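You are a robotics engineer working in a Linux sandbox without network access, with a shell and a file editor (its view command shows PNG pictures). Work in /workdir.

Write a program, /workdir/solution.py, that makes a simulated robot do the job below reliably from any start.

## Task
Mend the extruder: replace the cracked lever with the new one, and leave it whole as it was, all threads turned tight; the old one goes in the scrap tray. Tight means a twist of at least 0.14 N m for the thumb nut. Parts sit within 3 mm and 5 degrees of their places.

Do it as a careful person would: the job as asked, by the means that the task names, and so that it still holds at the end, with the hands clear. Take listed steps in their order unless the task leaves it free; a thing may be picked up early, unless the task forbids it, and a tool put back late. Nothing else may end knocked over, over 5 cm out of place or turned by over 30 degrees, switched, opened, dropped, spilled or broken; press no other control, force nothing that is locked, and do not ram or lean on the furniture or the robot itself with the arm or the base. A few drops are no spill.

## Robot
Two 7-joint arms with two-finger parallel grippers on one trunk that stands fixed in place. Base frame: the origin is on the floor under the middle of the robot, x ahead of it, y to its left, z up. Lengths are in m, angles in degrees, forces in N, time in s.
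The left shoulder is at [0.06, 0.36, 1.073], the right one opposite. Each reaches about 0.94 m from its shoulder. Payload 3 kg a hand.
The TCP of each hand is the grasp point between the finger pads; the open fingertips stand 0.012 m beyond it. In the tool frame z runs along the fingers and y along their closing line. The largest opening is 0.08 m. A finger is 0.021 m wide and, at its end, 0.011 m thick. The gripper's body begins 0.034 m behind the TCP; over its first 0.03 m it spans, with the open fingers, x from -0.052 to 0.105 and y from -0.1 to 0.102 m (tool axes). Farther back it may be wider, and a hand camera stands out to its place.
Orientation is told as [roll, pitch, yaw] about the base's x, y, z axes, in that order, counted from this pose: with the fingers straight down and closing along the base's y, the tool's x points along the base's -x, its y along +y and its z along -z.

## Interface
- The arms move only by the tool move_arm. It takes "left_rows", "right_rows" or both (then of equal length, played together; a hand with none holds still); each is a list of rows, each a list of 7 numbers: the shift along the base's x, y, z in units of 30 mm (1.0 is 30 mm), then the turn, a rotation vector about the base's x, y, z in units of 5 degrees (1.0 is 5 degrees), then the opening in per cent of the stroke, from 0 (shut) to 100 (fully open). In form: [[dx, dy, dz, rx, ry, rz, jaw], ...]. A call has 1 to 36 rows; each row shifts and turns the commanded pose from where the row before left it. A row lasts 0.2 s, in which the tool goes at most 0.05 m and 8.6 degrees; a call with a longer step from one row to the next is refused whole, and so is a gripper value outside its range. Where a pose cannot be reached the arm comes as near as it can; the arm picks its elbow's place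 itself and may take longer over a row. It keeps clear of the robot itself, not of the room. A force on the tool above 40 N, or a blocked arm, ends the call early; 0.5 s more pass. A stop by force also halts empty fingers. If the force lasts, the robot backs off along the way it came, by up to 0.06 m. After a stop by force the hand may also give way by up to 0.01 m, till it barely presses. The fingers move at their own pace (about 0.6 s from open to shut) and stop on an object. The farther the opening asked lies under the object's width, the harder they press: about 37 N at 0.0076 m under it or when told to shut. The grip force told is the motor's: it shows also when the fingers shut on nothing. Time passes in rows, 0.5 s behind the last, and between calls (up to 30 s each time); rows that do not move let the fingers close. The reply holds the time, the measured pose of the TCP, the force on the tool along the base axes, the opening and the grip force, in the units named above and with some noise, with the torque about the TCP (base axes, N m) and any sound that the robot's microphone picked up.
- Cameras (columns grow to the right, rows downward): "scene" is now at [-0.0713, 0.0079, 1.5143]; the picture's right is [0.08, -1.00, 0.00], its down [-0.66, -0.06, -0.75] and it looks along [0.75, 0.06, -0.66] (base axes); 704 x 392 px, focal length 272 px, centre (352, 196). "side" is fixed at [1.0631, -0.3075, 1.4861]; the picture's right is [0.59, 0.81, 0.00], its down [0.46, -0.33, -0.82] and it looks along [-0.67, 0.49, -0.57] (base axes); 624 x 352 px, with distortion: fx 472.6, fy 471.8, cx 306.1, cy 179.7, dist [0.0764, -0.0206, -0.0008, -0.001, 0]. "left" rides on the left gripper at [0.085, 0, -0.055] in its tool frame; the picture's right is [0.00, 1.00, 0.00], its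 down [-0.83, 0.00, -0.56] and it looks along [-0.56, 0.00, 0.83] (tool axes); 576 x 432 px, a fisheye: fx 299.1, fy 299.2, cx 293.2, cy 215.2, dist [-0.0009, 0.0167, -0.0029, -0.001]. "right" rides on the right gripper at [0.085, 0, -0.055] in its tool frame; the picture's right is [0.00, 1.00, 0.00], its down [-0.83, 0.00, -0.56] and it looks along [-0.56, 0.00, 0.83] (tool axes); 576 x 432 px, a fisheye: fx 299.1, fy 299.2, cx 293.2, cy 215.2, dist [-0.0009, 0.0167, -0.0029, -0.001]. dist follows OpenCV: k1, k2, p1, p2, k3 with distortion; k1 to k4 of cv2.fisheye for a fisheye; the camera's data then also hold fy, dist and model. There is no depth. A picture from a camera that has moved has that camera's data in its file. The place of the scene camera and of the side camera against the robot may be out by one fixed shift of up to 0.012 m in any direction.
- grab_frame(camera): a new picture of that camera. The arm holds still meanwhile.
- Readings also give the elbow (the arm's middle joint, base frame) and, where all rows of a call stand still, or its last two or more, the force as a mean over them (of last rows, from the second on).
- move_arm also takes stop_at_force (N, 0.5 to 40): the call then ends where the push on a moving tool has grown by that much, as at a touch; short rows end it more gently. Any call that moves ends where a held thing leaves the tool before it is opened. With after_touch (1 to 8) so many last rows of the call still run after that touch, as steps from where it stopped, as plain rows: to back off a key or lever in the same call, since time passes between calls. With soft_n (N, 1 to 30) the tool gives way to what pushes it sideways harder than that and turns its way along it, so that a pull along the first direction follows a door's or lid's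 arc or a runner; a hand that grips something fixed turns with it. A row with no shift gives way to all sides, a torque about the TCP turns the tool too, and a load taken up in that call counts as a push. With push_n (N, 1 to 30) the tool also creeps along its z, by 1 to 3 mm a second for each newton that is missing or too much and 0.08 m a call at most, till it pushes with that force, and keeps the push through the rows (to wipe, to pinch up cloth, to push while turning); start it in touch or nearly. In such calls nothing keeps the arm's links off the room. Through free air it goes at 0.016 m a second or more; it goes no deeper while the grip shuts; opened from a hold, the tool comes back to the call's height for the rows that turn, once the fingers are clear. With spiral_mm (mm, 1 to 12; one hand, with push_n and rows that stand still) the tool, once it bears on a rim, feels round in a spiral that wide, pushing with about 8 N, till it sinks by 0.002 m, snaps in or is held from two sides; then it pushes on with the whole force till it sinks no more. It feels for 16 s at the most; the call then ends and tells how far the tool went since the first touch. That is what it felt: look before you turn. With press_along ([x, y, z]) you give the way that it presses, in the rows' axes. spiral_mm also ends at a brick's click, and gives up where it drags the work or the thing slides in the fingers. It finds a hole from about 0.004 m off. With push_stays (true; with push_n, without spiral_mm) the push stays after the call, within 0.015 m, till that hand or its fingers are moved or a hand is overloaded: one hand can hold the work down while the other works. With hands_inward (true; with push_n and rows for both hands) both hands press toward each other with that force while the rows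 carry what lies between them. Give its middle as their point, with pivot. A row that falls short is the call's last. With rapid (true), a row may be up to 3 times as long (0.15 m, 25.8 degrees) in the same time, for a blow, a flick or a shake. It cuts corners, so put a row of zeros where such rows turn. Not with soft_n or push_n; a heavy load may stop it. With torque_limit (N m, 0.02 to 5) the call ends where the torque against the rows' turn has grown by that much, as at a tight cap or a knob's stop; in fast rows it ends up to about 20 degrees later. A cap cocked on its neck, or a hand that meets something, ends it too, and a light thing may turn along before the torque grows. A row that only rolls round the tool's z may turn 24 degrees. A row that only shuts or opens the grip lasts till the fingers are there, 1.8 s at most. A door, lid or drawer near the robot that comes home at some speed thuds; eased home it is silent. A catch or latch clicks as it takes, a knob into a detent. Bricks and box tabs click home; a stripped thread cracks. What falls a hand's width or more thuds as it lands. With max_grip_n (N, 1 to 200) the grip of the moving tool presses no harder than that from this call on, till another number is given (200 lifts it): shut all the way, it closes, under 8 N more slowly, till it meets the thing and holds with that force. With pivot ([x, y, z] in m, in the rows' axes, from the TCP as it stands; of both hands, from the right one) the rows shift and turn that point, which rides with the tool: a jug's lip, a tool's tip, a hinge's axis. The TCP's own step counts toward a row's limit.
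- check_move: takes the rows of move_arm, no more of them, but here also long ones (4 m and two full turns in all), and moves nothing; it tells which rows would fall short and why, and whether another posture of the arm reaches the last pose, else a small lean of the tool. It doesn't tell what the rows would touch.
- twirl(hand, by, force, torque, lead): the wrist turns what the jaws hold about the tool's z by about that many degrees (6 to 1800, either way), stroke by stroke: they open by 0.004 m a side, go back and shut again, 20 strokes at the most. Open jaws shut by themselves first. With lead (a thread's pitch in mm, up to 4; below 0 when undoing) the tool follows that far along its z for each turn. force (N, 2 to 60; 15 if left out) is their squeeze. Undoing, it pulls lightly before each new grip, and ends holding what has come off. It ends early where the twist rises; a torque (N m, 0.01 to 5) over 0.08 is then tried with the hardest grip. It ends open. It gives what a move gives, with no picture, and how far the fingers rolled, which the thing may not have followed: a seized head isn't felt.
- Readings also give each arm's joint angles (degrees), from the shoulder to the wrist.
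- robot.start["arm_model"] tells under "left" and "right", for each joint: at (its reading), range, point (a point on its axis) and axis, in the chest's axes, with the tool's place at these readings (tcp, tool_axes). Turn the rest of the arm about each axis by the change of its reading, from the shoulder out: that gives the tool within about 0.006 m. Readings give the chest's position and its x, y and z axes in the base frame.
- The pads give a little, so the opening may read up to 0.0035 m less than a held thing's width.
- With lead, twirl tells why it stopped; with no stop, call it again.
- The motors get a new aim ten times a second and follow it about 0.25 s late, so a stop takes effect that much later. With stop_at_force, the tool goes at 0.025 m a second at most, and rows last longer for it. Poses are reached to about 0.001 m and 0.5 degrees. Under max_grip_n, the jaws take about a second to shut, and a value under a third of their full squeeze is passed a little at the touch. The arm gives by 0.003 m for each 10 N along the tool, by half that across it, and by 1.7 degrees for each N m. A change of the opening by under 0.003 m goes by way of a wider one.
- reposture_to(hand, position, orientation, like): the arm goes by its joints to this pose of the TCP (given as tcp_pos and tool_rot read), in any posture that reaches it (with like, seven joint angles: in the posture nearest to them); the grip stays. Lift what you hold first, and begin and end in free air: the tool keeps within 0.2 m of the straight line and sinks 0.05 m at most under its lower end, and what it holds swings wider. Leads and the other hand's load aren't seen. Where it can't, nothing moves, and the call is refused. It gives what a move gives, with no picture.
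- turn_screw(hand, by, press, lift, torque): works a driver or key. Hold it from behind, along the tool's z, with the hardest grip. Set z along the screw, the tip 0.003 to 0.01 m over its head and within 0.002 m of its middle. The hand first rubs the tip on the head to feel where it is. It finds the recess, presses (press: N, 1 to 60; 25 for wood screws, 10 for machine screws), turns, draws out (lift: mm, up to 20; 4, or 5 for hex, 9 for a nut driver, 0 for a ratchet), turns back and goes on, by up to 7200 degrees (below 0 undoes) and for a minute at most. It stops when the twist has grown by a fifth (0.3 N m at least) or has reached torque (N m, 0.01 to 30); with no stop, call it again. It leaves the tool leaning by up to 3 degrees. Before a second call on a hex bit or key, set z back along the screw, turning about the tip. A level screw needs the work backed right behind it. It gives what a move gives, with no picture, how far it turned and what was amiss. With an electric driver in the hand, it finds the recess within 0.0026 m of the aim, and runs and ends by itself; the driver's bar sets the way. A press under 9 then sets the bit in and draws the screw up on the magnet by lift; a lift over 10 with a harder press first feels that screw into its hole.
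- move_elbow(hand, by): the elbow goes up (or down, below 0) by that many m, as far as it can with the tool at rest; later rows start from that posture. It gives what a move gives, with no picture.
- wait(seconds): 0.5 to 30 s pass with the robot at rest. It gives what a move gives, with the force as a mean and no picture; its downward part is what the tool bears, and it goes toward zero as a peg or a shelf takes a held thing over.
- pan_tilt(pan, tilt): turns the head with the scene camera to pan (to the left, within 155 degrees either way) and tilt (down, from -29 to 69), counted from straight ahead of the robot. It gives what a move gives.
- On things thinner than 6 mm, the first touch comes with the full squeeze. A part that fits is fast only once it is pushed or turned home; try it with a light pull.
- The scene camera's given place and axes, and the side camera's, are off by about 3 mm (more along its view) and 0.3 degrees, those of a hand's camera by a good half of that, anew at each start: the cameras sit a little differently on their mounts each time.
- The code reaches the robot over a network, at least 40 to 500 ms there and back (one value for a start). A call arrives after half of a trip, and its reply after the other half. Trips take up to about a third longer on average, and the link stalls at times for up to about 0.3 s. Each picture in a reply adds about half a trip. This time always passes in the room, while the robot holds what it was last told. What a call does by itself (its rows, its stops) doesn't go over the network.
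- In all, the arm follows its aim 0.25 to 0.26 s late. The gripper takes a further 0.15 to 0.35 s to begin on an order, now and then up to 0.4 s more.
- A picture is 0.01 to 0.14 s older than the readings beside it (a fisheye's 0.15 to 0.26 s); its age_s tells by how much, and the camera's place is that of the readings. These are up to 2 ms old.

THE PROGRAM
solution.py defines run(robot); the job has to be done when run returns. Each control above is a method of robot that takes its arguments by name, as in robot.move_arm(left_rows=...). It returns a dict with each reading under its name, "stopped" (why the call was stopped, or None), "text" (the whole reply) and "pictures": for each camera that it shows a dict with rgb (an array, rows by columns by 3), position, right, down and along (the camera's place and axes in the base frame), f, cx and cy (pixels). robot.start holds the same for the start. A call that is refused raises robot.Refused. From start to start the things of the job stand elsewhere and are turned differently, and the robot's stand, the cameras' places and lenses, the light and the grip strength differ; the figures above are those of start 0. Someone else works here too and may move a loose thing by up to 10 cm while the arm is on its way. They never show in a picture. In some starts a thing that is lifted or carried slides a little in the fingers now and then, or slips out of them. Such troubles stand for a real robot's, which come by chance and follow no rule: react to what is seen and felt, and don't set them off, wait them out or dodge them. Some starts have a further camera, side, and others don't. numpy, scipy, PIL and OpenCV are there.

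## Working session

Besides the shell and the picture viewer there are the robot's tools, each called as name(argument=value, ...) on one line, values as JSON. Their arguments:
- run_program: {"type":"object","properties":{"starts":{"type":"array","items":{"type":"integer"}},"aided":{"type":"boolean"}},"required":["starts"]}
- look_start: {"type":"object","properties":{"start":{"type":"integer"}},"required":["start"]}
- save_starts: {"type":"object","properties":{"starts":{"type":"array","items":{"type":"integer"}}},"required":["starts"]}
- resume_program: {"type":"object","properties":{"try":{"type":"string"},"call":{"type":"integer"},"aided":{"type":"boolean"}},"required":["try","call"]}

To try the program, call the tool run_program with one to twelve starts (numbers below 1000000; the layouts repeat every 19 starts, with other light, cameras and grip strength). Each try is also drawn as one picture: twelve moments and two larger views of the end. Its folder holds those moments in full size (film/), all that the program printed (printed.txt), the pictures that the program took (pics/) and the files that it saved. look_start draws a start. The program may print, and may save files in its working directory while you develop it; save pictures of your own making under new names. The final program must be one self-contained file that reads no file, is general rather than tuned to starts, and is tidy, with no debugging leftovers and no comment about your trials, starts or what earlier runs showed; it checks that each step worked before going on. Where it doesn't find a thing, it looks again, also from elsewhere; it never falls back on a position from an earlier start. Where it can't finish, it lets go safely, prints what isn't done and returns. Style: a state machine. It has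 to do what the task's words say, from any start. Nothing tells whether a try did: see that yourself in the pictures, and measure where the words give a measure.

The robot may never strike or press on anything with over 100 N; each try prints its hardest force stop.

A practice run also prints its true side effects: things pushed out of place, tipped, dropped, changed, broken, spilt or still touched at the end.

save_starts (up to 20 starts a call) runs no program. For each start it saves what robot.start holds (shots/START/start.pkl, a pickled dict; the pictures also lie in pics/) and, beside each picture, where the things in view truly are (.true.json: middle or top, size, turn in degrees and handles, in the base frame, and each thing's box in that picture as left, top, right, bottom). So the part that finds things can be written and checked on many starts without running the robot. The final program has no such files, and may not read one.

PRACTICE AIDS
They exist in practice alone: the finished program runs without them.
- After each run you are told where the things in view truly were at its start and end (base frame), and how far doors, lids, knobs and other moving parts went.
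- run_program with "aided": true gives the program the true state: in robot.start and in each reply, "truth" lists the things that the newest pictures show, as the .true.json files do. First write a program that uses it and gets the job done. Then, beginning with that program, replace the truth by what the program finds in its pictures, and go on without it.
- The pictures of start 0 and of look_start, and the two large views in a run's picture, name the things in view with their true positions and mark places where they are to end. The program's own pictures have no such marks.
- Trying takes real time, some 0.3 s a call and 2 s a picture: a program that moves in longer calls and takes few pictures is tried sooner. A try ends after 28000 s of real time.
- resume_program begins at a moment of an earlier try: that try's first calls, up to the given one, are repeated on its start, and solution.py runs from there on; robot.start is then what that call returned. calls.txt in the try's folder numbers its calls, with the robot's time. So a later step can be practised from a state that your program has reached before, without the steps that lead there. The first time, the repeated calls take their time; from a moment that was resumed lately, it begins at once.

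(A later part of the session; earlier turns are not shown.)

run_program(starts=[46,48,67,68,63,65], aided=true)

```text
start 46: the program ran to its end; ended at 2201 s after 924 calls; force stops 0; side effects: none; picture: runs/028_start46/film.png
truly, at the start (base frame, m): new lever middle [0.552, -0.028, 0.906], turned -2.0 degrees; extruder cover middle [0.666, 0.084, 0.975], turned -135.0 degrees; thumb nut middle [0.676, 0.116, 0.979], turned -135.0 degrees; thumb nut middle [0.634, 0.074, 0.979], turned -135.0 degrees; cracked lever middle [0.663, 0.062, 0.96], turned -135.0 degrees; scrap tray top [0.72, -0.03, 0.904], turned -135.0 degrees; cleaning cloth middle [0.796, -0.191, 0.901]; glass cleaner bottle trigger middle [0.878, -0.381, 1.08], turned to -0.0 degrees (shut 0.0, open 20.0); scrap tray middle [0.72, -0.03, 0.911], turned -135.0 degrees; glass cleaner bottle middle [0.891, -0.353, 1.012], turned 65.0 degrees; printed cube middle [0.831, -0.032, 0.91], turned 13.0 degrees; printed cube middle [0.873, -0.074, 0.91], turned 50.0 degrees; printed knob middle [0.937, -0.124, 0.913], turned 87.0 degrees; sanding block middle [0.898, -0.007, 0.915], turned -55.0 degrees; printed block middle [0.955, -0.247, 0.917], turned -135.0 degrees
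truly, at the end (base frame, m): new lever middle [0.662, 0.061, 0.96], turned -135.0 degrees; extruder cover middle [0.858, 0.202, 0.906], turned -34.0 degrees; drive gear middle [0.663, 0.086, 0.96], turned -135.0 degrees; thumb nut middle [0.548, 0.036, 0.906], turned -108.0 degrees; thumb nut middle [0.724, 0.198, 0.906], turned 162.0 degrees; cracked lever middle [0.72, -0.033, 0.912], turned 46.0 degrees; scrap tray top [0.72, -0.031, 0.904], turned -134.0 degrees; printed bracket middle [0.937, 0.06, 0.92], turned -61.0 degrees; printed gear middle [0.986, 0.11, 0.904], turned -135.0 degrees; sanding block middle [0.898, -0.007, 0.915], turned -55.0 degrees; plywood coaster middle [1.075, 0.169, 0.909], turned -133.0 degrees; plywood coaster middle [1.075, 0.17, 0.903], turned -139.0 degrees; printed gear middle [1.029, 0.046, 0.904], turned -98.0 degrees; printed cube middle [0.831, -0.032, 0.91], turned 13.0 degrees; printed bracket middle [0.997, -0.028, 0.92], turned -24.0 degrees; scrap tray middle [0.72, -0.031, 0.911], turned -134.0 degrees
truly, parts that move: glass cleaner bottle trigger turns from 0 (shut) to 20 (open) degrees: -0 at the start, -0 to -0 on the way, -0 at the end
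DROP #153 cracked lever uv [25. 47. 82.]
  found #174 uv [24. 56.  9.] lean 90 
  found #199 uv [ 4. 62.  9.] lean 90 
  found #224 uv [-25.  69.   4.] lean 88 
  found #249 uv [-50.  78.   4.] lean 101 
  found #272 uv [-80.  84.   8.] lean 92 
DROP #323 cover uv [-17.  -2.  96.]
  found #342 uv [-127.   62.    6.] lean 163 
  found #365 uv [-153.   56.    6.] lean 163 
  found #389 uv [-161.   56.    6.] lean 163 
  found #412 uv [-169.   56.    6.] lean 163 
  found #435 uv [-178.   57.    6.] lean 163 
  found #458 uv [-189.   55.    6.] lean 163 
  found #481 uv [-197.   56.    6.] lean 163 
  found #504 uv [-216.   40.    6.] lean 163 
  found #527 uv [-236.   21.    6.] lean 163 
  found #550 uv [-218.   43.    6.] lean 163 
  found #573 uv [-236.   26.    6.] lean 163 
  found #596 uv [-218.   46.    6.] lean 163 
  found #619 uv [-238.   28.    6.] lean 163 
  found #642 uv [-218.   50.    6.] lean 163 
  found #665 uv [-236.   35.    6.] lean 163 
  found #688 uv [-217.   56.    6.] lean 163 
  found #711 uv [-237.   36.    6.] lean 163 
  found #734 uv [-246.    8.    6.] lean 163 
  found #757 uv [-227.   29.    6.] lean 163 
  found #780 uv [-239.   20.    6.] lean 163 
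  found #803 uv [-220.   41.    6.] lean 163 
  found #826 uv [-239.   24.    6.] lean 163 
  found #849 uv [-220.   45.    6.] lean 163 
  found #872 uv [-240.   27.    6.] lean 163 
  found #895 uv [-221.   48.    6.] lean 163 
  found #918 uv [-240.   30.    6.] lean 163 
TIME CAP

start 48: the program ran to its end; ended at 995 s after 497 calls; force stops 0; side effects: none; picture: runs/028_start48/film.png
truly, at the start (base frame, m): new lever middle [0.79, 0.159, 0.906], turned 0.0 degrees; extruder cover middle [0.701, 0.048, 0.975], turned -135.0 degrees; thumb nut middle [0.711, 0.081, 0.979], turned -135.0 degrees; thumb nut middle [0.669, 0.038, 0.979], turned -135.0 degrees; cracked lever middle [0.698, 0.026, 0.96], turned -135.0 degrees; scrap tray top [0.739, -0.062, 0.904], turned 52.0 degrees; scrap tray middle [0.739, -0.062, 0.911], turned 52.0 degrees; glass cleaner bottle trigger middle [0.913, -0.417, 1.08], turned to -0.0 degrees (shut 0.0, open 20.0); cleaning cloth middle [0.831, -0.226, 0.901]
truly, at the end (base frame, m): new lever middle [0.698, 0.026, 0.96], turned -135.0 degrees; extruder cover middle [0.702, 0.048, 0.975], turned -136.0 degrees; drive gear middle [0.699, 0.051, 0.96], turned -135.0 degrees; thumb nut middle [0.711, 0.081, 0.979], turned -120.0 degrees; thumb nut middle [0.669, 0.038, 0.979], turned -66.0 degrees; cracked lever middle [0.738, -0.059, 0.91], turned -128.0 degrees; scrap tray top [0.739, -0.062, 0.904], turned 52.0 degrees
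truly, parts that move: glass cleaner bottle trigger turns from 0 (shut) to 20 (open) degrees: -0 at the start, -0 to -0 on the way, -0 at the end
DROP #201 new lever uv [-17.   7.  92.]
  found #220 uv [-131.   38.    6.] lean 0 
DROP #235 new lever uv [18. 13. 89.]
  found #253 uv [27. 14. 65.] lean 26 
DROP #328 thumb nut uv [-14. -19.  94.]
  found #346 uv [  2. -20.  78.] lean 0 
DROP #355 thumb nut uv [120. -57.  49.]
  found #376 uv [117. -56.   6.] lean 0 
The extruder is mended.

start 67: the program ran to its end; ended at 1007 s after 480 calls; force stops 0; side effects: none; picture: runs/028_start67/film.png
truly, at the start (base frame, m): new lever middle [0.79, 0.159, 0.906], turned 0.0 degrees; extruder cover middle [0.701, 0.048, 0.975], turned -135.0 degrees; thumb nut middle [0.711, 0.081, 0.979], turned -135.0 degrees; thumb nut middle [0.669, 0.038, 0.979], turned -135.0 degrees; cracked lever middle [0.698, 0.026, 0.96], turned -135.0 degrees; scrap tray top [0.739, -0.062, 0.904], turned 52.0 degrees
truly, at the end (base frame, m): new lever middle [0.698, 0.026, 0.96], turned -135.0 degrees; extruder cover middle [0.702, 0.048, 0.975], turned -135.0 degrees; drive gear middle [0.699, 0.051, 0.96], turned -135.0 degrees; thumb nut middle [0.711, 0.081, 0.979], turned -57.0 degrees; thumb nut middle [0.669, 0.038, 0.979], turned 84.0 degrees; cracked lever middle [0.74, -0.06, 0.91], turned -129.0 degrees; scrap tray top [0.739, -0.062, 0.904], turned 52.0 degrees
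truly, parts that move: glass cleaner bottle trigger turns from 0 (shut) to 20 (open) degrees: -0 at the start, -0 to -0 on the way, -0 at the end
DROP #119 thumb nut uv [ 29. -16.  97.]
  found #137 uv [ 30. -16.  82.] lean 0 (30, -16, 73)
DROP #171 cover uv [119. -35.  55.]
  found #189 uv [115. -30.  15.] lean 15 
DROP #258 cover uv [ 0. -0. 99.]
  found #276 uv [12. -1. 71.] lean 167 
Setback (refit the cover): the fingers missed the cover
DROP #304 cover uv [171. 107. 164.]
  found #324 uv [154.  65.   8.] lean 0 
The extruder is mended.

start 68: the program ran to its end; ended at 1453 s after 637 calls; force stops 2, the hardest at 45 N; side effects: none; picture: runs/028_start68/film.png
truly, at the start (base frame, m): new lever middle [0.651, 0.08, 0.906], turned -44.0 degrees; extruder cover middle [0.595, 0.013, 0.975], turned -135.0 degrees; drive gear middle [0.593, 0.016, 0.96], turned -135.0 degrees; thumb nut middle [0.605, 0.045, 0.979], turned -135.0 degrees; thumb nut middle [0.563, 0.003, 0.979], turned -135.0 degrees; cracked lever middle [0.592, -0.009, 0.96], turned -135.0 degrees; scrap tray top [0.518, -0.084, 0.904], turned 83.0 degrees; cleaning cloth middle [0.725, -0.261, 0.901]; glass cleaner bottle trigger middle [0.807, -0.452, 1.08], turned to -0.0 degrees (shut 0.0, open 20.0); printed cube middle [0.76, -0.103, 0.91], turned 13.0 degrees; scrap tray middle [0.518, -0.084, 0.911], turned 83.0 degrees; printed cube middle [0.803, -0.145, 0.91], turned 50.0 degrees; glass cleaner bottle middle [0.82, -0.424, 1.012], turned 65.0 degrees; sanding block middle [0.827, -0.078, 0.915], turned -55.0 degrees; printed knob middle [0.866, -0.194, 0.913], turned 87.0 degrees; printed block middle [0.884, -0.318, 0.917], turned -135.0 degrees
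truly, at the end (base frame, m): new lever middle [0.592, -0.01, 0.96], turned -135.0 degrees; extruder cover middle [0.596, 0.012, 0.975], turned -135.0 degrees; drive gear middle [0.593, 0.016, 0.96], turned -135.0 degrees; thumb nut middle [0.605, 0.045, 0.979], turned 14.0 degrees; thumb nut middle [0.563, 0.003, 0.979], turned -172.0 degrees; cracked lever middle [0.519, -0.071, 0.919], turned -97.0 degrees; scrap tray top [0.518, -0.084, 0.904], turned 83.0 degrees
truly, parts that move: glass cleaner bottle trigger turns from 0 (shut) to 20 (open) degrees: -0 at the start, -0 to -0 on the way, -0 at the end; clip lever turns from 0 (shut) to 35 (open) degrees: -0 at the start, -0 to -0 on the way, -0 at the end
Setback (undo the thumb nuts): stopped in row 27 (left hand): the held thing left the tool; the commanded pose
  found #88 uv [-165.  -48.    6.] lean 0 
DROP #131 thumb nut uv [ 30. -16. 100.]
  found #149 uv [  5. -10.  78.] lean 180 
DROP #159 thumb nut uv [-65.   1.  95.]
  found #180 uv [-61.   1.  10.] lean 146 
Setback (put the cracked lever in the scrap tray): stopped in row 6 (left hand): the force on the tool passed 
Setback (put the cracked lever in the scrap tray): the cracked lever does not come to rest there
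DROP #219 cracked lever uv [123.  11.  37.]
  found #237 uv [114.   5.  19.] lean 11 
DROP #246 new lever uv [-52.  -2.  94.]
  found #267 uv [-92. -50.   6.] lean 180 
Setback (tighten the thumb nuts): stopped in row 6 (left hand): the force on the tool passed its limit at 40 N
  found #435 uv [-63.   2.  10.] lean 147 
  found #460 uv [-64.   1.   9.] lean 152 
  found #485 uv [-67.   4.   6.] lean 180 
  found #510 uv [-90.  -4.   6.] lean 180 
The extruder is mended.

start 63: the program ran to its end; ended at 1135 s after 452 calls; force stops 5, the hardest at 55 N; side effects: none; picture: runs/028_start63/film.png
truly, at the start (base frame, m): new lever middle [0.467, -0.15, 0.906], turned -44.0 degrees; extruder cover middle [0.595, -0.058, 0.975], turned -135.0 degrees; drive gear middle [0.593, -0.055, 0.96], turned -135.0 degrees; thumb nut middle [0.605, -0.025, 0.979], turned -135.0 degrees; thumb nut middle [0.563, -0.068, 0.979], turned -135.0 degrees; cracked lever middle [0.592, -0.08, 0.96], turned -135.0 degrees; scrap tray top [0.602, -0.165, 0.904], turned -138.0 degrees; glass cleaner bottle trigger middle [0.807, -0.523, 1.08], turned to -0.0 degrees (shut 0.0, open 20.0); scrap tray middle [0.602, -0.165, 0.911], turned -138.0 degrees; cleaning cloth middle [0.725, -0.332, 0.901]; printed cube middle [0.76, -0.173, 0.91], turned 13.0 degrees; glass cleaner bottle middle [0.82, -0.495, 1.012], turned 65.0 degrees; printed cube middle [0.803, -0.216, 0.91], turned 50.0 degrees; printed knob middle [0.866, -0.265, 0.913], turned 87.0 degrees; sanding block middle [0.827, -0.148, 0.915], turned -55.0 degrees; printed bracket middle [0.866, -0.081, 0.92], turned -61.0 degrees
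truly, at the end (base frame, m): new lever middle [0.492, -0.095, 0.906], turned 148.0 degrees; extruder cover middle [0.724, 0.026, 0.908], turned -180.0 degrees; drive gear middle [0.593, -0.055, 0.96], turned -135.0 degrees; thumb nut middle [0.709, -0.101, 0.906], turned 120.0 degrees; thumb nut middle [0.623, 0.043, 0.906], turned 57.0 degrees; cracked lever middle [0.602, -0.163, 0.91], turned -138.0 degrees; scrap tray top [0.602, -0.166, 0.904], turned -138.0 degrees
truly, parts that move: glass cleaner bottle trigger turns from 0 (shut) to 20 (open) degrees: -0 at the start, -0 to -0 on the way, -0 at the end
DROP #70 thumb nut uv [-33.  -1. 100.]
  found #88 uv [-30. -16.  82.] lean 0 (-30, -16, 73)
DROP #158 thumb nut uv [-52. -34.  94.]
  found #179 uv [-91. -52.   6.] lean 0 
DROP #190 cover uv [ 0. -0. 97.]
  found #208 uv [-0. -1. 75.] lean 0 (0, 0, 67)
DROP #255 new lever uv [53.  3. 94.]
  found #276 uv [65. 32. 13.] lean 9 
  found #300 uv [72. 31. 12.] lean 7 
  found #325 uv [77. 29. 11.] lean 8 
  found #350 uv [79. 31. 11.] lean 22 
  found #375 uv [86. 27. 10.] lean 7 
  found #400 uv [98. 21.  6.] lean 0 
  found #425 uv [115.   1.   6.] lean 0 
Setback (fit the new lever): stopped in row 9 (right hand): the force on the tool passed its limit at 42 N (th
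Setback (fit the new lever): stopped in row 5 (right hand): the force on the tool passed its limit at 50 N (th
Setback (fit the new lever): stopped in row 5 (right hand): the force on the tool passed its limit at 51 N (th
Setback (fit the new lever): stopped in row 5 (right hand): the force on the tool passed its limit at 55 N (th
Setback (fit the new lever): stopped in row 5 (right hand): the force on the tool passed its limit at 41 N (th
Not done: fit the new lever; refit the cover; tighten the thumb nuts; inspect the work

start 65: the program ran to its end; ended at 973 s after 504 calls; force stops 0; side effects: none; picture: runs/028_start65/film.png
truly, at the start (base frame, m): new lever middle [0.552, -0.028, 0.906], turned -2.0 degrees; extruder cover middle [0.666, 0.083, 0.975], turned -135.0 degrees; thumb nut middle [0.676, 0.116, 0.979], turned -135.0 degrees; thumb nut middle [0.634, 0.074, 0.979], turned -135.0 degrees; cracked lever middle [0.663, 0.061, 0.96], turned -135.0 degrees; scrap tray top [0.72, -0.03, 0.904], turned -135.0 degrees; scrap tray middle [0.72, -0.03, 0.911], turned -135.0 degrees; glass cleaner bottle trigger middle [0.878, -0.381, 1.08], turned to -0.0 degrees (shut 0.0, open 20.0); cleaning cloth middle [0.796, -0.191, 0.901]
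truly, at the end (base frame, m): new lever middle [0.663, 0.061, 0.96], turned -135.0 degrees; extruder cover middle [0.666, 0.083, 0.975], turned -135.0 degrees; drive gear middle [0.663, 0.086, 0.96], turned -135.0 degrees; thumb nut middle [0.676, 0.116, 0.979], turned 57.0 degrees; thumb nut middle [0.634, 0.074, 0.979], turned 134.0 degrees; cracked lever middle [0.721, -0.028, 0.91], turned -135.0 degrees; scrap tray top [0.72, -0.03, 0.904], turned -135.0 degrees
truly, parts that move: glass cleaner bottle trigger turns from 0 (shut) to 20 (open) degrees: -0 at the start, -0 to -0 on the way, -0 at the end
DROP #68 thumb nut uv [-62. -29.  94.]
  found #87 uv [-147.   99.    6.] lean 180 
Setback (undo the thumb nuts): stopped in row 24 (left hand): the held thing left the tool; the commanded pose
  found #154 uv [-126.  -52.    6.] lean 0 
DROP #163 cover uv [-120.  -12.   67.]
  found #184 uv [-102.  -10.    9.] lean 0 
DROP #212 new lever uv [53.  9. 82.]
  found #233 uv [64. 72.  6.] lean 0 
  found #278 uv [85. 67.  6.] lean 0 
DROP #337 thumb nut uv [-27.  32. 100.]
  found #356 uv [-41. 107.   6.] lean 0 
  found #379 uv [-65. 113.   6.] lean 0 
The extruder is mended.
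```

```bash
cd /workdir; ls; wc -l src/*; cat src/00_head.py src/10_geometry.py src/20_shapes.py
```

```text
dev
pics
runs
shots
solution.py
src
src_bak_ctx4
src_bak_ctx5a
src_bak_ctx6a
src_bak_ctx7a
src_bak_ctx7b
start0
v
     8 src/00_head.py
    87 src/10_geometry.py
   166 src/20_shapes.py
   389 src/30_vision.py
   177 src/40_arm.py
   473 src/50_bench.py
   457 src/60_worker.py
   270 src/70_job.py
  2027 total
"""Mends the extruder: the cracked lever goes in the scrap tray and the new one takes its place.

The things are found by fitting their shapes to the hand cameras' pictures. A
state machine undoes the thumb nuts, lifts the cover, swaps the levers, refits
the cover and tightens the nuts. Each step is checked by sight or by feel; one
that did not work is taken up again from what is then seen.
"""

import collections
import enum
import functools
import heapq
import itertools
import math

import cv2
import numpy as np
from scipy import ndimage
from scipy.spatial import ConvexHull
from scipy.spatial.transform import Rotation

MM = 0.001
UP = np.array([0.0, 0.0, 1.0])
FINGERS_DOWN = np.diag([-1.0, 1.0, -1.0, 1.0])


# ---------------------------------------------------------------------------
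# Poses (4 x 4 matrices; lengths in m, angles in degrees)
# ---------------------------------------------------------------------------

def pose(shift=(0, 0, 0), turn=(0, 0, 0)):
    """The pose with this place and this rotation vector."""
    result = np.eye(4)
    result[:3, :3] = cv2.Rodrigues(np.radians(np.array(turn, float)))[0]
    result[:3, 3] = shift
    return result


def flat(x, y, z, yaw=0.0):
    return pose((x, y, z), (0, 0, yaw))


def inverse(frame):
    result = np.eye(4)
    result[:3, :3] = frame[:3, :3].T
    result[:3, 3] = -frame[:3, :3].T @ frame[:3, 3]
    return result


def apply(frame, points):
    return np.asarray(points, float) @ frame[:3, :3].T + frame[:3, 3]


def raised(frame, height):
    return flat(0, 0, height) @ frame


def unit(vectors):
    return vectors / np.maximum(np.linalg.norm(vectors, axis=-1, keepdims=True), 1e-12)


def wrap(angle):
    return (angle + 180) % 360 - 180


def yaw_of(frame):
    return math.degrees(math.atan2(frame[1, 0], frame[0, 0]))


def lean_of(frame):
    return math.degrees(math.acos(np.clip(frame[2, 2], -1, 1)))


def turn_between(start, end):
    """The rotation vector, in base axes, that turns one pose into the other."""
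    return Rotation.from_matrix(end[:3, :3] @ start[:3, :3].T).as_rotvec(degrees=True)


def apart(first, second):
    """The level distance between two poses."""
    return float(np.linalg.norm(first[:2, 3] - second[:2, 3]))


def angle_between(start, end):
    return float(np.linalg.norm(turn_between(start, end)))


def about(point, turn):
    """The motion that turns things about a point."""
    return flat(*point) @ pose(turn=turn) @ flat(*-np.asarray(point))


def ramp(value, low, high):
    return np.clip((value - low) / (high - low), 0, 1)


# ---------------------------------------------------------------------------
# Shapes: every thing is a few upright convex prisms (measures in mm)
# ---------------------------------------------------------------------------

def disc(x, y, radius, corners=24):
    angle = np.arange(corners) * 2 * np.pi / corners
    return np.stack([x + radius * np.cos(angle), y + radius * np.sin(angle)], 1)


def box(x0, x1, y0, y1, radius=0.0):
    """Points whose hull is a rectangle with rounded corners."""
    return np.vstack([disc(x, y, radius, 16) for x in (x0 + radius, x1 - radius) for y in (y0 + radius, y1 - radius)])


class Solid:
    """One convex piece. Only pieces with a colour are fitted to pictures."""

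    colour = None

    def __init__(self, corners):
        self.corners = np.array(corners, float) * MM
        planes = np.unique(ConvexHull(self.corners).equations.round(6), axis=0)
        self.normals, self.offsets = planes[:, :3], -planes[:, 3]

    def entry(self, eyes, rays, margin=0.0):
        """How far each ray goes before it enters the piece, grown by a margin."""
        slope = rays @ self.normals.T
        slope[slope == 0] = 1e-12
        length = (self.offsets + margin - eyes @ self.normals.T) / slope
        near = np.where(slope < 0, length, 0).max(1)
        far = np.where(slope > 0, length, np.inf).min(1)
        return np.where(near < far, near, np.inf)

    def distance(self, points):
        """A lower bound of each point's distance, below zero inside."""
        return (points @ self.normals.T - self.offsets).max(1)

    def room_to(self, other, offset):
        """A lower bound of the distance to another piece, whose pose in this one's axes is given."""
        return max((apply(frame, second.corners) @ first.normals.T - first.offsets).min(0).max()
                   for first, second, frame in ((self, other, offset), (other, self, inverse(offset))))


class Prism(Solid):
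    """An upright piece. A rib shows by its shaded walls.

    Round holes are given by middle and radius. The top face and its holes are smaller by `inset`.
    """

    def __init__(self, outline, z0, z1, colour=None, holes=(), inset=0.0, is_rib=False):
        outline = np.array(outline, float)
        outline = outline[cv2.convexHull(outline.astype(np.float32), returnPoints=False)[:, 0]]
        super().__init__([(x, y, z) for x, y in outline for z in (z0, z1)])
        self.outline, self.z0, self.z1, self.inset = outline * MM, z0 * MM, z1 * MM, inset * MM
        self.colour, self.holes, self.is_rib = colour, np.array(holes, float).reshape(-1, 3) * MM, is_rib
        self.edges = self._sample_edges()

    def _sample_edges(self):
        """Points on the edges, each with the normals of its two faces."""
        samples, sides = [], np.roll(self.outline, -1, 0) - self.outline
        walls = unit(np.c_[sides[:, 1], -sides[:, 0], np.zeros(len(sides))])
        count = max(1, round((self.z1 - self.z0) / (2 * MM)))
        heights = self.z0 + (np.arange(count) + 0.5) / count * (self.z1 - self.z0)
        for index, (corner, side) in enumerate(zip(self.outline, sides)):
            count = max(1, round(np.linalg.norm(side) / (2 * MM)))
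            for share in (np.arange(count) + 0.5) / count:
                x, y = corner + share * side
                samples.append(((x, y, self.z1) - self.inset * walls[index], UP, walls[index]))
                samples.append(((x, y, self.z0), -UP, walls[index]))
            samples += [((*corner, z), walls[index - 1], walls[index]) for z in heights]
        return np.array(samples).transpose(1, 0, 2)

    def shifted(self, x, y, z):
        return Prism(self.outline / MM + (x, y), self.z0 / MM + z, self.z1 / MM + z,
                     self.colour, self.holes / MM + (x, y, 0), self.inset / MM)

    def rims(self, z):
        """Points round the holes in the end at this height, with the ways into the holes."""
        ring = np.c_[disc(0, 0, 1, 16), np.zeros(16)]
        points = [(x, y, z) + (radius - self.inset * (z > self.z0)) * ring for x, y, radius in self.holes]
        return np.reshape(points, (-1, 3)), np.tile(-ring, (len(self.holes), 1))


def corners_of(shape):
    return np.vstack([piece.corners for piece in shape])


def middle_of(shape):
    corners = corners_of(shape)
    return (corners.min(0) + corners.max(0)) / 2


def standing(shape, turned):
    """The place of a shape, so turned, that touches a level plane over the origin."""
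    x, y, _ = apply(turned, middle_of(shape))
    return flat(-x, -y, -apply(turned, corners_of(shape))[:, 2].min()) @ turned


def lying(shape, roll):
    return standing(shape, pose(turn=(roll, 0, 0)))


# The extruder's origin lies on the bench, under the middle of the cover.
STUDS = ((-30, -16), (30, -16))
PIVOT = (-20, 15)
NUT_SEATS = [(*stud, 73) for stud in STUDS]
COVER_SEAT = (0, 0, 67)
LEVER_SEAT = (*PIVOT, 54)
LEAD, THREAD_LENGTH = 0.8 * MM, 3.3 * MM

# Upside down, the cover lies on its rib and one edge, tipped by this angle.
COVER_TIPS = 16.6

FRAME = [
    Prism(box(-55, 55, -45, 45, 5), 0, 6),
    Prism(box(-30, 30, -26, 26), 6, 48),
    Prism(box(-40, 40, -28, 28, 6), 48.3, 54, "green"),
    Prism(box(-37, -10, -2.5, 5.5), 54, 64, "green"),
    Prism(box(-45, -37, -2.5, 5.5), 55, 63),
    Prism(disc(0, -4, 6), 54, 66),
    Prism(box(17, 26, -8, 8), 54, 65),
    Prism(disc(21.5, 23.5, 2, 8), 54, 66),
    Prism(disc(*PIVOT, 2.5, 8), 54, 66),
    *[Prism(disc(*stud, 5.8), 54, 67, "green") for stud in STUDS],
    *[Prism(disc(*stud, 2.3, 8), 67, 78) for stud in STUDS],
]
COVER = [
    Prism(box(-40, 40, -28, 28, 6), 0, 6, "green", [(0, -4, 7), *[(*stud, 3) for stud in STUDS]]),
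    Prism(box(-17.8, 17.8, 8.2, 19.8), 6, 16.8, "green", is_rib=True),
]
NUT = [Prism(disc(0, 0, 10.5, 10), 0, 12, "grey", [(0, 0, 3.05)], inset=0.6)]
NUT_TURNED_OVER = about(middle_of(NUT), (0, 180, 0))
TRAY = [Prism(box(-59.5, 59.5, -37.4, 37.4, 9.2), 4.4, 20.8, "red"), Prism(box(-50, 50, -28, 28), 0, 4)]
TRAY_HALF, TRAY_FLOOR = np.array([60, 37.5]) * MM, 4 * MM
TRAY_WALLS = [Prism(box(*side), 0, 22) for side in (
    (-60, -56, -37, 37), (56, 60, -37, 37), (-60, 60, -37.5, -33.5), (-60, 60, 33.5, 37.5))]


def lever_shape(colour):
    """Hub with its bore, bar and idler bearing; the origin is on the bore's axis."""
    return [Prism(disc(0, 0, 7.3), 0, 12, colour, [(0, 0, 3.1)]),
            Prism([*disc(78, 0, 5.45), (4, 5.45), (4, -5.45)], 0, 12, colour),
            Prism(disc(21, -5.3, 6.3), 3, 9, "grey")]


OLD_LEVER, NEW_LEVER = lever_shape("yellow"), lever_shape("orange")
EXTRUDER = FRAME + [piece.shifted(*seat) for shape, seat in (
    (COVER, COVER_SEAT), (OLD_LEVER, LEVER_SEAT), (NUT, NUT_SEATS[0]), (NUT, NUT_SEATS[1])) for piece in shape]

# The hand, in the tool's axes: its body, its camera and the wrist.
HAND_BODY = [
    Solid([(side * x, y, z) for side in (1, -1) for x, y, z in (
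        (33, -98, -34), (33, 98, -34), (44, -75, -42), (45, 0, -42),
        *[(x, y, z) for z in (-53, -120) for x, y in ((30, -107), (51, -78), (53, 10), (45, 75), (30, 104))])]),
    Prism(box(50, 106, -22, 22), -120, -36),
    Prism(disc(0, 0, 70, 8), -300, -100),
]


@functools.lru_cache(maxsize=None)
def finger_shape(*gaps_mm):
    """The two fingers at an opening, or all the room that they sweep between two."""
    profile = ((0, 12), (0, -9), (8, -34), (27, -34), (27, -22), (13.5, 12))
    return [Solid([(x, side * (gap / 2 + y), z) for gap in gaps_mm for x in (-10.5, 10.5) for y, z in profile])
            for side in (1, -1)]
```

```bash
cd /workdir; cat src/40_arm.py
```

```text
# ---------------------------------------------------------------------------
# Arms
# ---------------------------------------------------------------------------

STROKE = 0.08
ROW_SHIFT, ROW_TURN, MOST_ROWS = 0.03, 5.0, 36
STEEPEST_TURN, STEEPEST_ROLL = 8.2, 23.5
WRIST_MIDDLE, WRIST_SPAN = -57.0, 147.0
WRIST_BEHIND, WRIST_ASIDE, WRIST_REACH = 0.207, 0.088, 0.714


class Setback(Exception):
    """A step did not work out."""


def lean_and_yaw(tool):
    """Splits a tool's orientation into a lean from fingers down and the yaw that follows it."""
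    axis = np.cross(-UP, tool[:3, 2])
    lean = unit(axis) * math.degrees(math.atan2(np.linalg.norm(axis), -tool[2, 2]))
    yaw = yaw_of(pose(turn=-lean) @ tool @ FINGERS_DOWN)
    return apply(flat(0, 0, 0, -yaw), lean), yaw


class Arm:
    """One arm with its gripper and its camera."""

    def __init__(self, robot, side):
        self.robot, self.side, self.reply = robot, side, robot.start
        self.sense = 1 if side == "left" else -1
        model = robot.start["arm_model"][side]
        self.shoulder = np.dot(model["point"][1], robot.start["chest axes"]) + robot.start["chest position"]
        self.wrist_range = model["range"][6]
        self.opening = STROKE
        self.mount, self.calibrated, self.woods = np.eye(4), False, []

    def reading(self, name):
        return np.array(self.reply[f"{self.side}_{name}"], float)

    @property
    def tool(self):
        turn = Rotation.from_euler("xyz", self.reading("tool_rot"), degrees=True).as_rotvec(degrees=True)
        return pose(self.reading("tcp_pos"), turn) @ FINGERS_DOWN

    @property
    def gap(self):
        return float(self.reading("finger_gap"))

    @property
    def wrist(self):
        return float(self.reading("joint angles")[6])

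    def posture(self, tools):
        """For tool poses: the last joint's angle with the elbow up, and how far the arm is stretched."""
        along, ahead = tools[..., :3, 2], -tools[..., :3, 0]
        flange = tools[..., :3, 3] - WRIST_BEHIND * along - self.shoulder
        forearm = unit(flange * (1, 1, 0)) - 0.3 * UP
        radial = unit(forearm - (forearm * along).sum(-1, keepdims=True) * along)
        angle = np.degrees(np.arctan2((np.cross(ahead, radial) * along).sum(-1), (radial * ahead).sum(-1)))
        wrist = WRIST_MIDDLE + wrap(self.sense * angle - WRIST_MIDDLE)
        return wrist, np.linalg.norm(flange - WRIST_ASIDE * radial, axis=-1)

    def strain(self, tools):
        """How awkward tool poses are for this arm; infinite where it can't take them."""
        wrist, reach = self.posture(tools)
        wound = np.abs(wrist - WRIST_MIDDLE)
        cost = 0.5 * ramp(reach, 0.55, WRIST_REACH) + 2 * ramp(reach, 0.68, WRIST_REACH)
        cost = cost + 0.2 * wound / WRIST_SPAN + 2 * ramp(wound, WRIST_SPAN - 25, WRIST_SPAN)
        return np.where((reach < WRIST_REACH) & (wound < WRIST_SPAN) & (tools[..., 2, 2] < -0.35), cost, np.inf)

    def within_reach(self, tool):
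        """The tool pose, drawn towards the shoulder if the arm is too short for it."""
        excess = max(0, self.posture(tool)[1] - WRIST_REACH)
        return flat(*1.1 * excess * unit((self.shoulder - tool[:3, 3]) * (1, 1, 0))) @ tool

    def room(self, way):
        """How far the wrist can turn anticlockwise (way 1) or clockwise (way -1), seen from above."""
        low, high = self.wrist_range
        return high - 16 - self.wrist if way * self.sense > 0 else self.wrist - low - 20

    def holds(self, width):
        return -2.8 * MM < self.gap - width < 1.8 * MM

    def is_wound_up(self):
        """True if the shoulder has turned nearly as far as it can."""
        return abs(self.reading("joint angles")[0]) > 120

    def is_at(self, target):
        return np.linalg.norm((self.tool - target)[:3, 3]) < 5 * MM and angle_between(self.tool, target) < 2

    def play(self, poses, **options):
        """Moves from the first pose through the others, as far as it can reach. True if something stopped the arm."""
        jaw = 100 * self.opening / STROKE
        for first in range(0, len(poses) - 1, MOST_ROWS):
            leg = poses[first:first + MOST_ROWS + 1]
            rows = [np.r_[(end - start)[:3, 3] / ROW_SHIFT, turn_between(start, end) / ROW_TURN, jaw].tolist()
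                    for start, end in zip(leg, leg[1:])]
            self.reply = self.robot.move_arm(**{f"{self.side}_rows": rows}, **options)
            if self.reply["stopped"] or not self.is_at(leg[-1]):
                break
        return bool(self.reply["stopped"])

    def path_to(self, target, step):
        """A straight path that turns the way for which the wrist has room."""
        start = self.tool
        (lean, yaw), (end_lean, end_yaw) = lean_and_yaw(start), lean_and_yaw(target)
        wrist, end_wrist = self.posture(start)[0], self.posture(target)[0]
        swing = wrap(end_yaw - yaw)
        if abs(wrap(end_wrist - wrist)) > 20:
            unwinding = self.sense * (end_wrist - self.wrist)
            swing = unwinding + wrap(swing - unwinding)
        shift = (target - start)[:3, 3]
        turn = abs(swing) + np.linalg.norm(end_lean - lean)
        count = max(1, math.ceil(np.linalg.norm(shift) / step), math.ceil(turn / STEEPEST_TURN))
        between = [flat(*start[:3, 3] + share * shift, yaw + share * swing) @ pose(turn=lean + share * (end_lean - lean))
                   @ FINGERS_DOWN for share in np.arange(1, count) / count]
        return [start, *map(self.within_reach, between), target]

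    def follow(self, poses, **options):
        """Moves by the steps from each pose to the next, through free air."""
        if self.play(poses, **options):
            raise Setback(self.reply["stopped"])

    def go(self, target, step=0.04, **options):
        """Goes to a pose through free air."""
        for _ in range(2):
            self.follow(self.path_to(target, step), **options)
            if self.is_at(target):
                return
        raise Setback(f"the {self.side} arm did not arrive")

    def shift(self, vector, step=0.01, rest=0, **options):
        """Shifts the tool and stands still for `rest` rows. True if something stopped it."""
        count = max(1, math.ceil(np.linalg.norm(vector) / step))
        shares = np.r_[np.linspace(0, 1, count + 1), np.ones(rest)]
        return self.play([flat(*share * np.asarray(vector)) @ self.tool for share in shares], **options)

    def roll(self, angle, step=STEEPEST_ROLL, axis=None, rest=0, **options):
        """Turns about the upright through the TCP or another point. True if something stopped it."""
        start = self.tool
        axis = start[:3, 3] if axis is None else axis
        shares = np.r_[np.linspace(0, 1, max(1, math.ceil(abs(angle) / step)) + 1), np.ones(rest)]
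        return self.play([about(axis, share * angle * UP) @ start for share in shares], **options)

    def align(self, point, over, within):
        """Brings a point that rides with the tool right over a point of the room."""
        for _ in range(2):
            error = (over - apply(self.tool, point)) * (1, 1, 0)
            if np.linalg.norm(error) < within:
                return
            self.shift(error, rest=1)

    def set_fingers(self, opening, squeeze=200):
        self.opening = opening
        self.shift(np.zeros(3), max_grip_n=squeeze)

    def is_held_back(self):
        """Rises a little. True if something holds the tool back."""
        return self.shift(0.008 * UP, step=1.5 * MM, stop_at_force=4)

    def feel_round(self):
        """Presses lightly and moves in a small spiral till what it holds sinks in."""
        self.play([self.tool] * 2, push_n=3, spiral_mm=3)

    def look(self):
        self.reply = self.robot.wait(seconds=0.5)
        return Picture(self.robot.grab_frame(camera=self.side)["pictures"][self.side], self)

    def raise_elbow(self):
        """Frees the wrist's range again if the elbow has sunk to the side."""
        if abs(wrap(self.wrist - self.posture(self.tool)[0])) > 16:
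            self.reply = self.robot.move_elbow(hand=self.side, by=0.1)

    def park(self):
        self.raise_elbow()
        self.go(flat(*self.shoulder + (0.33, 0.04 * self.sense, 0.18)) @ FINGERS_DOWN)
```

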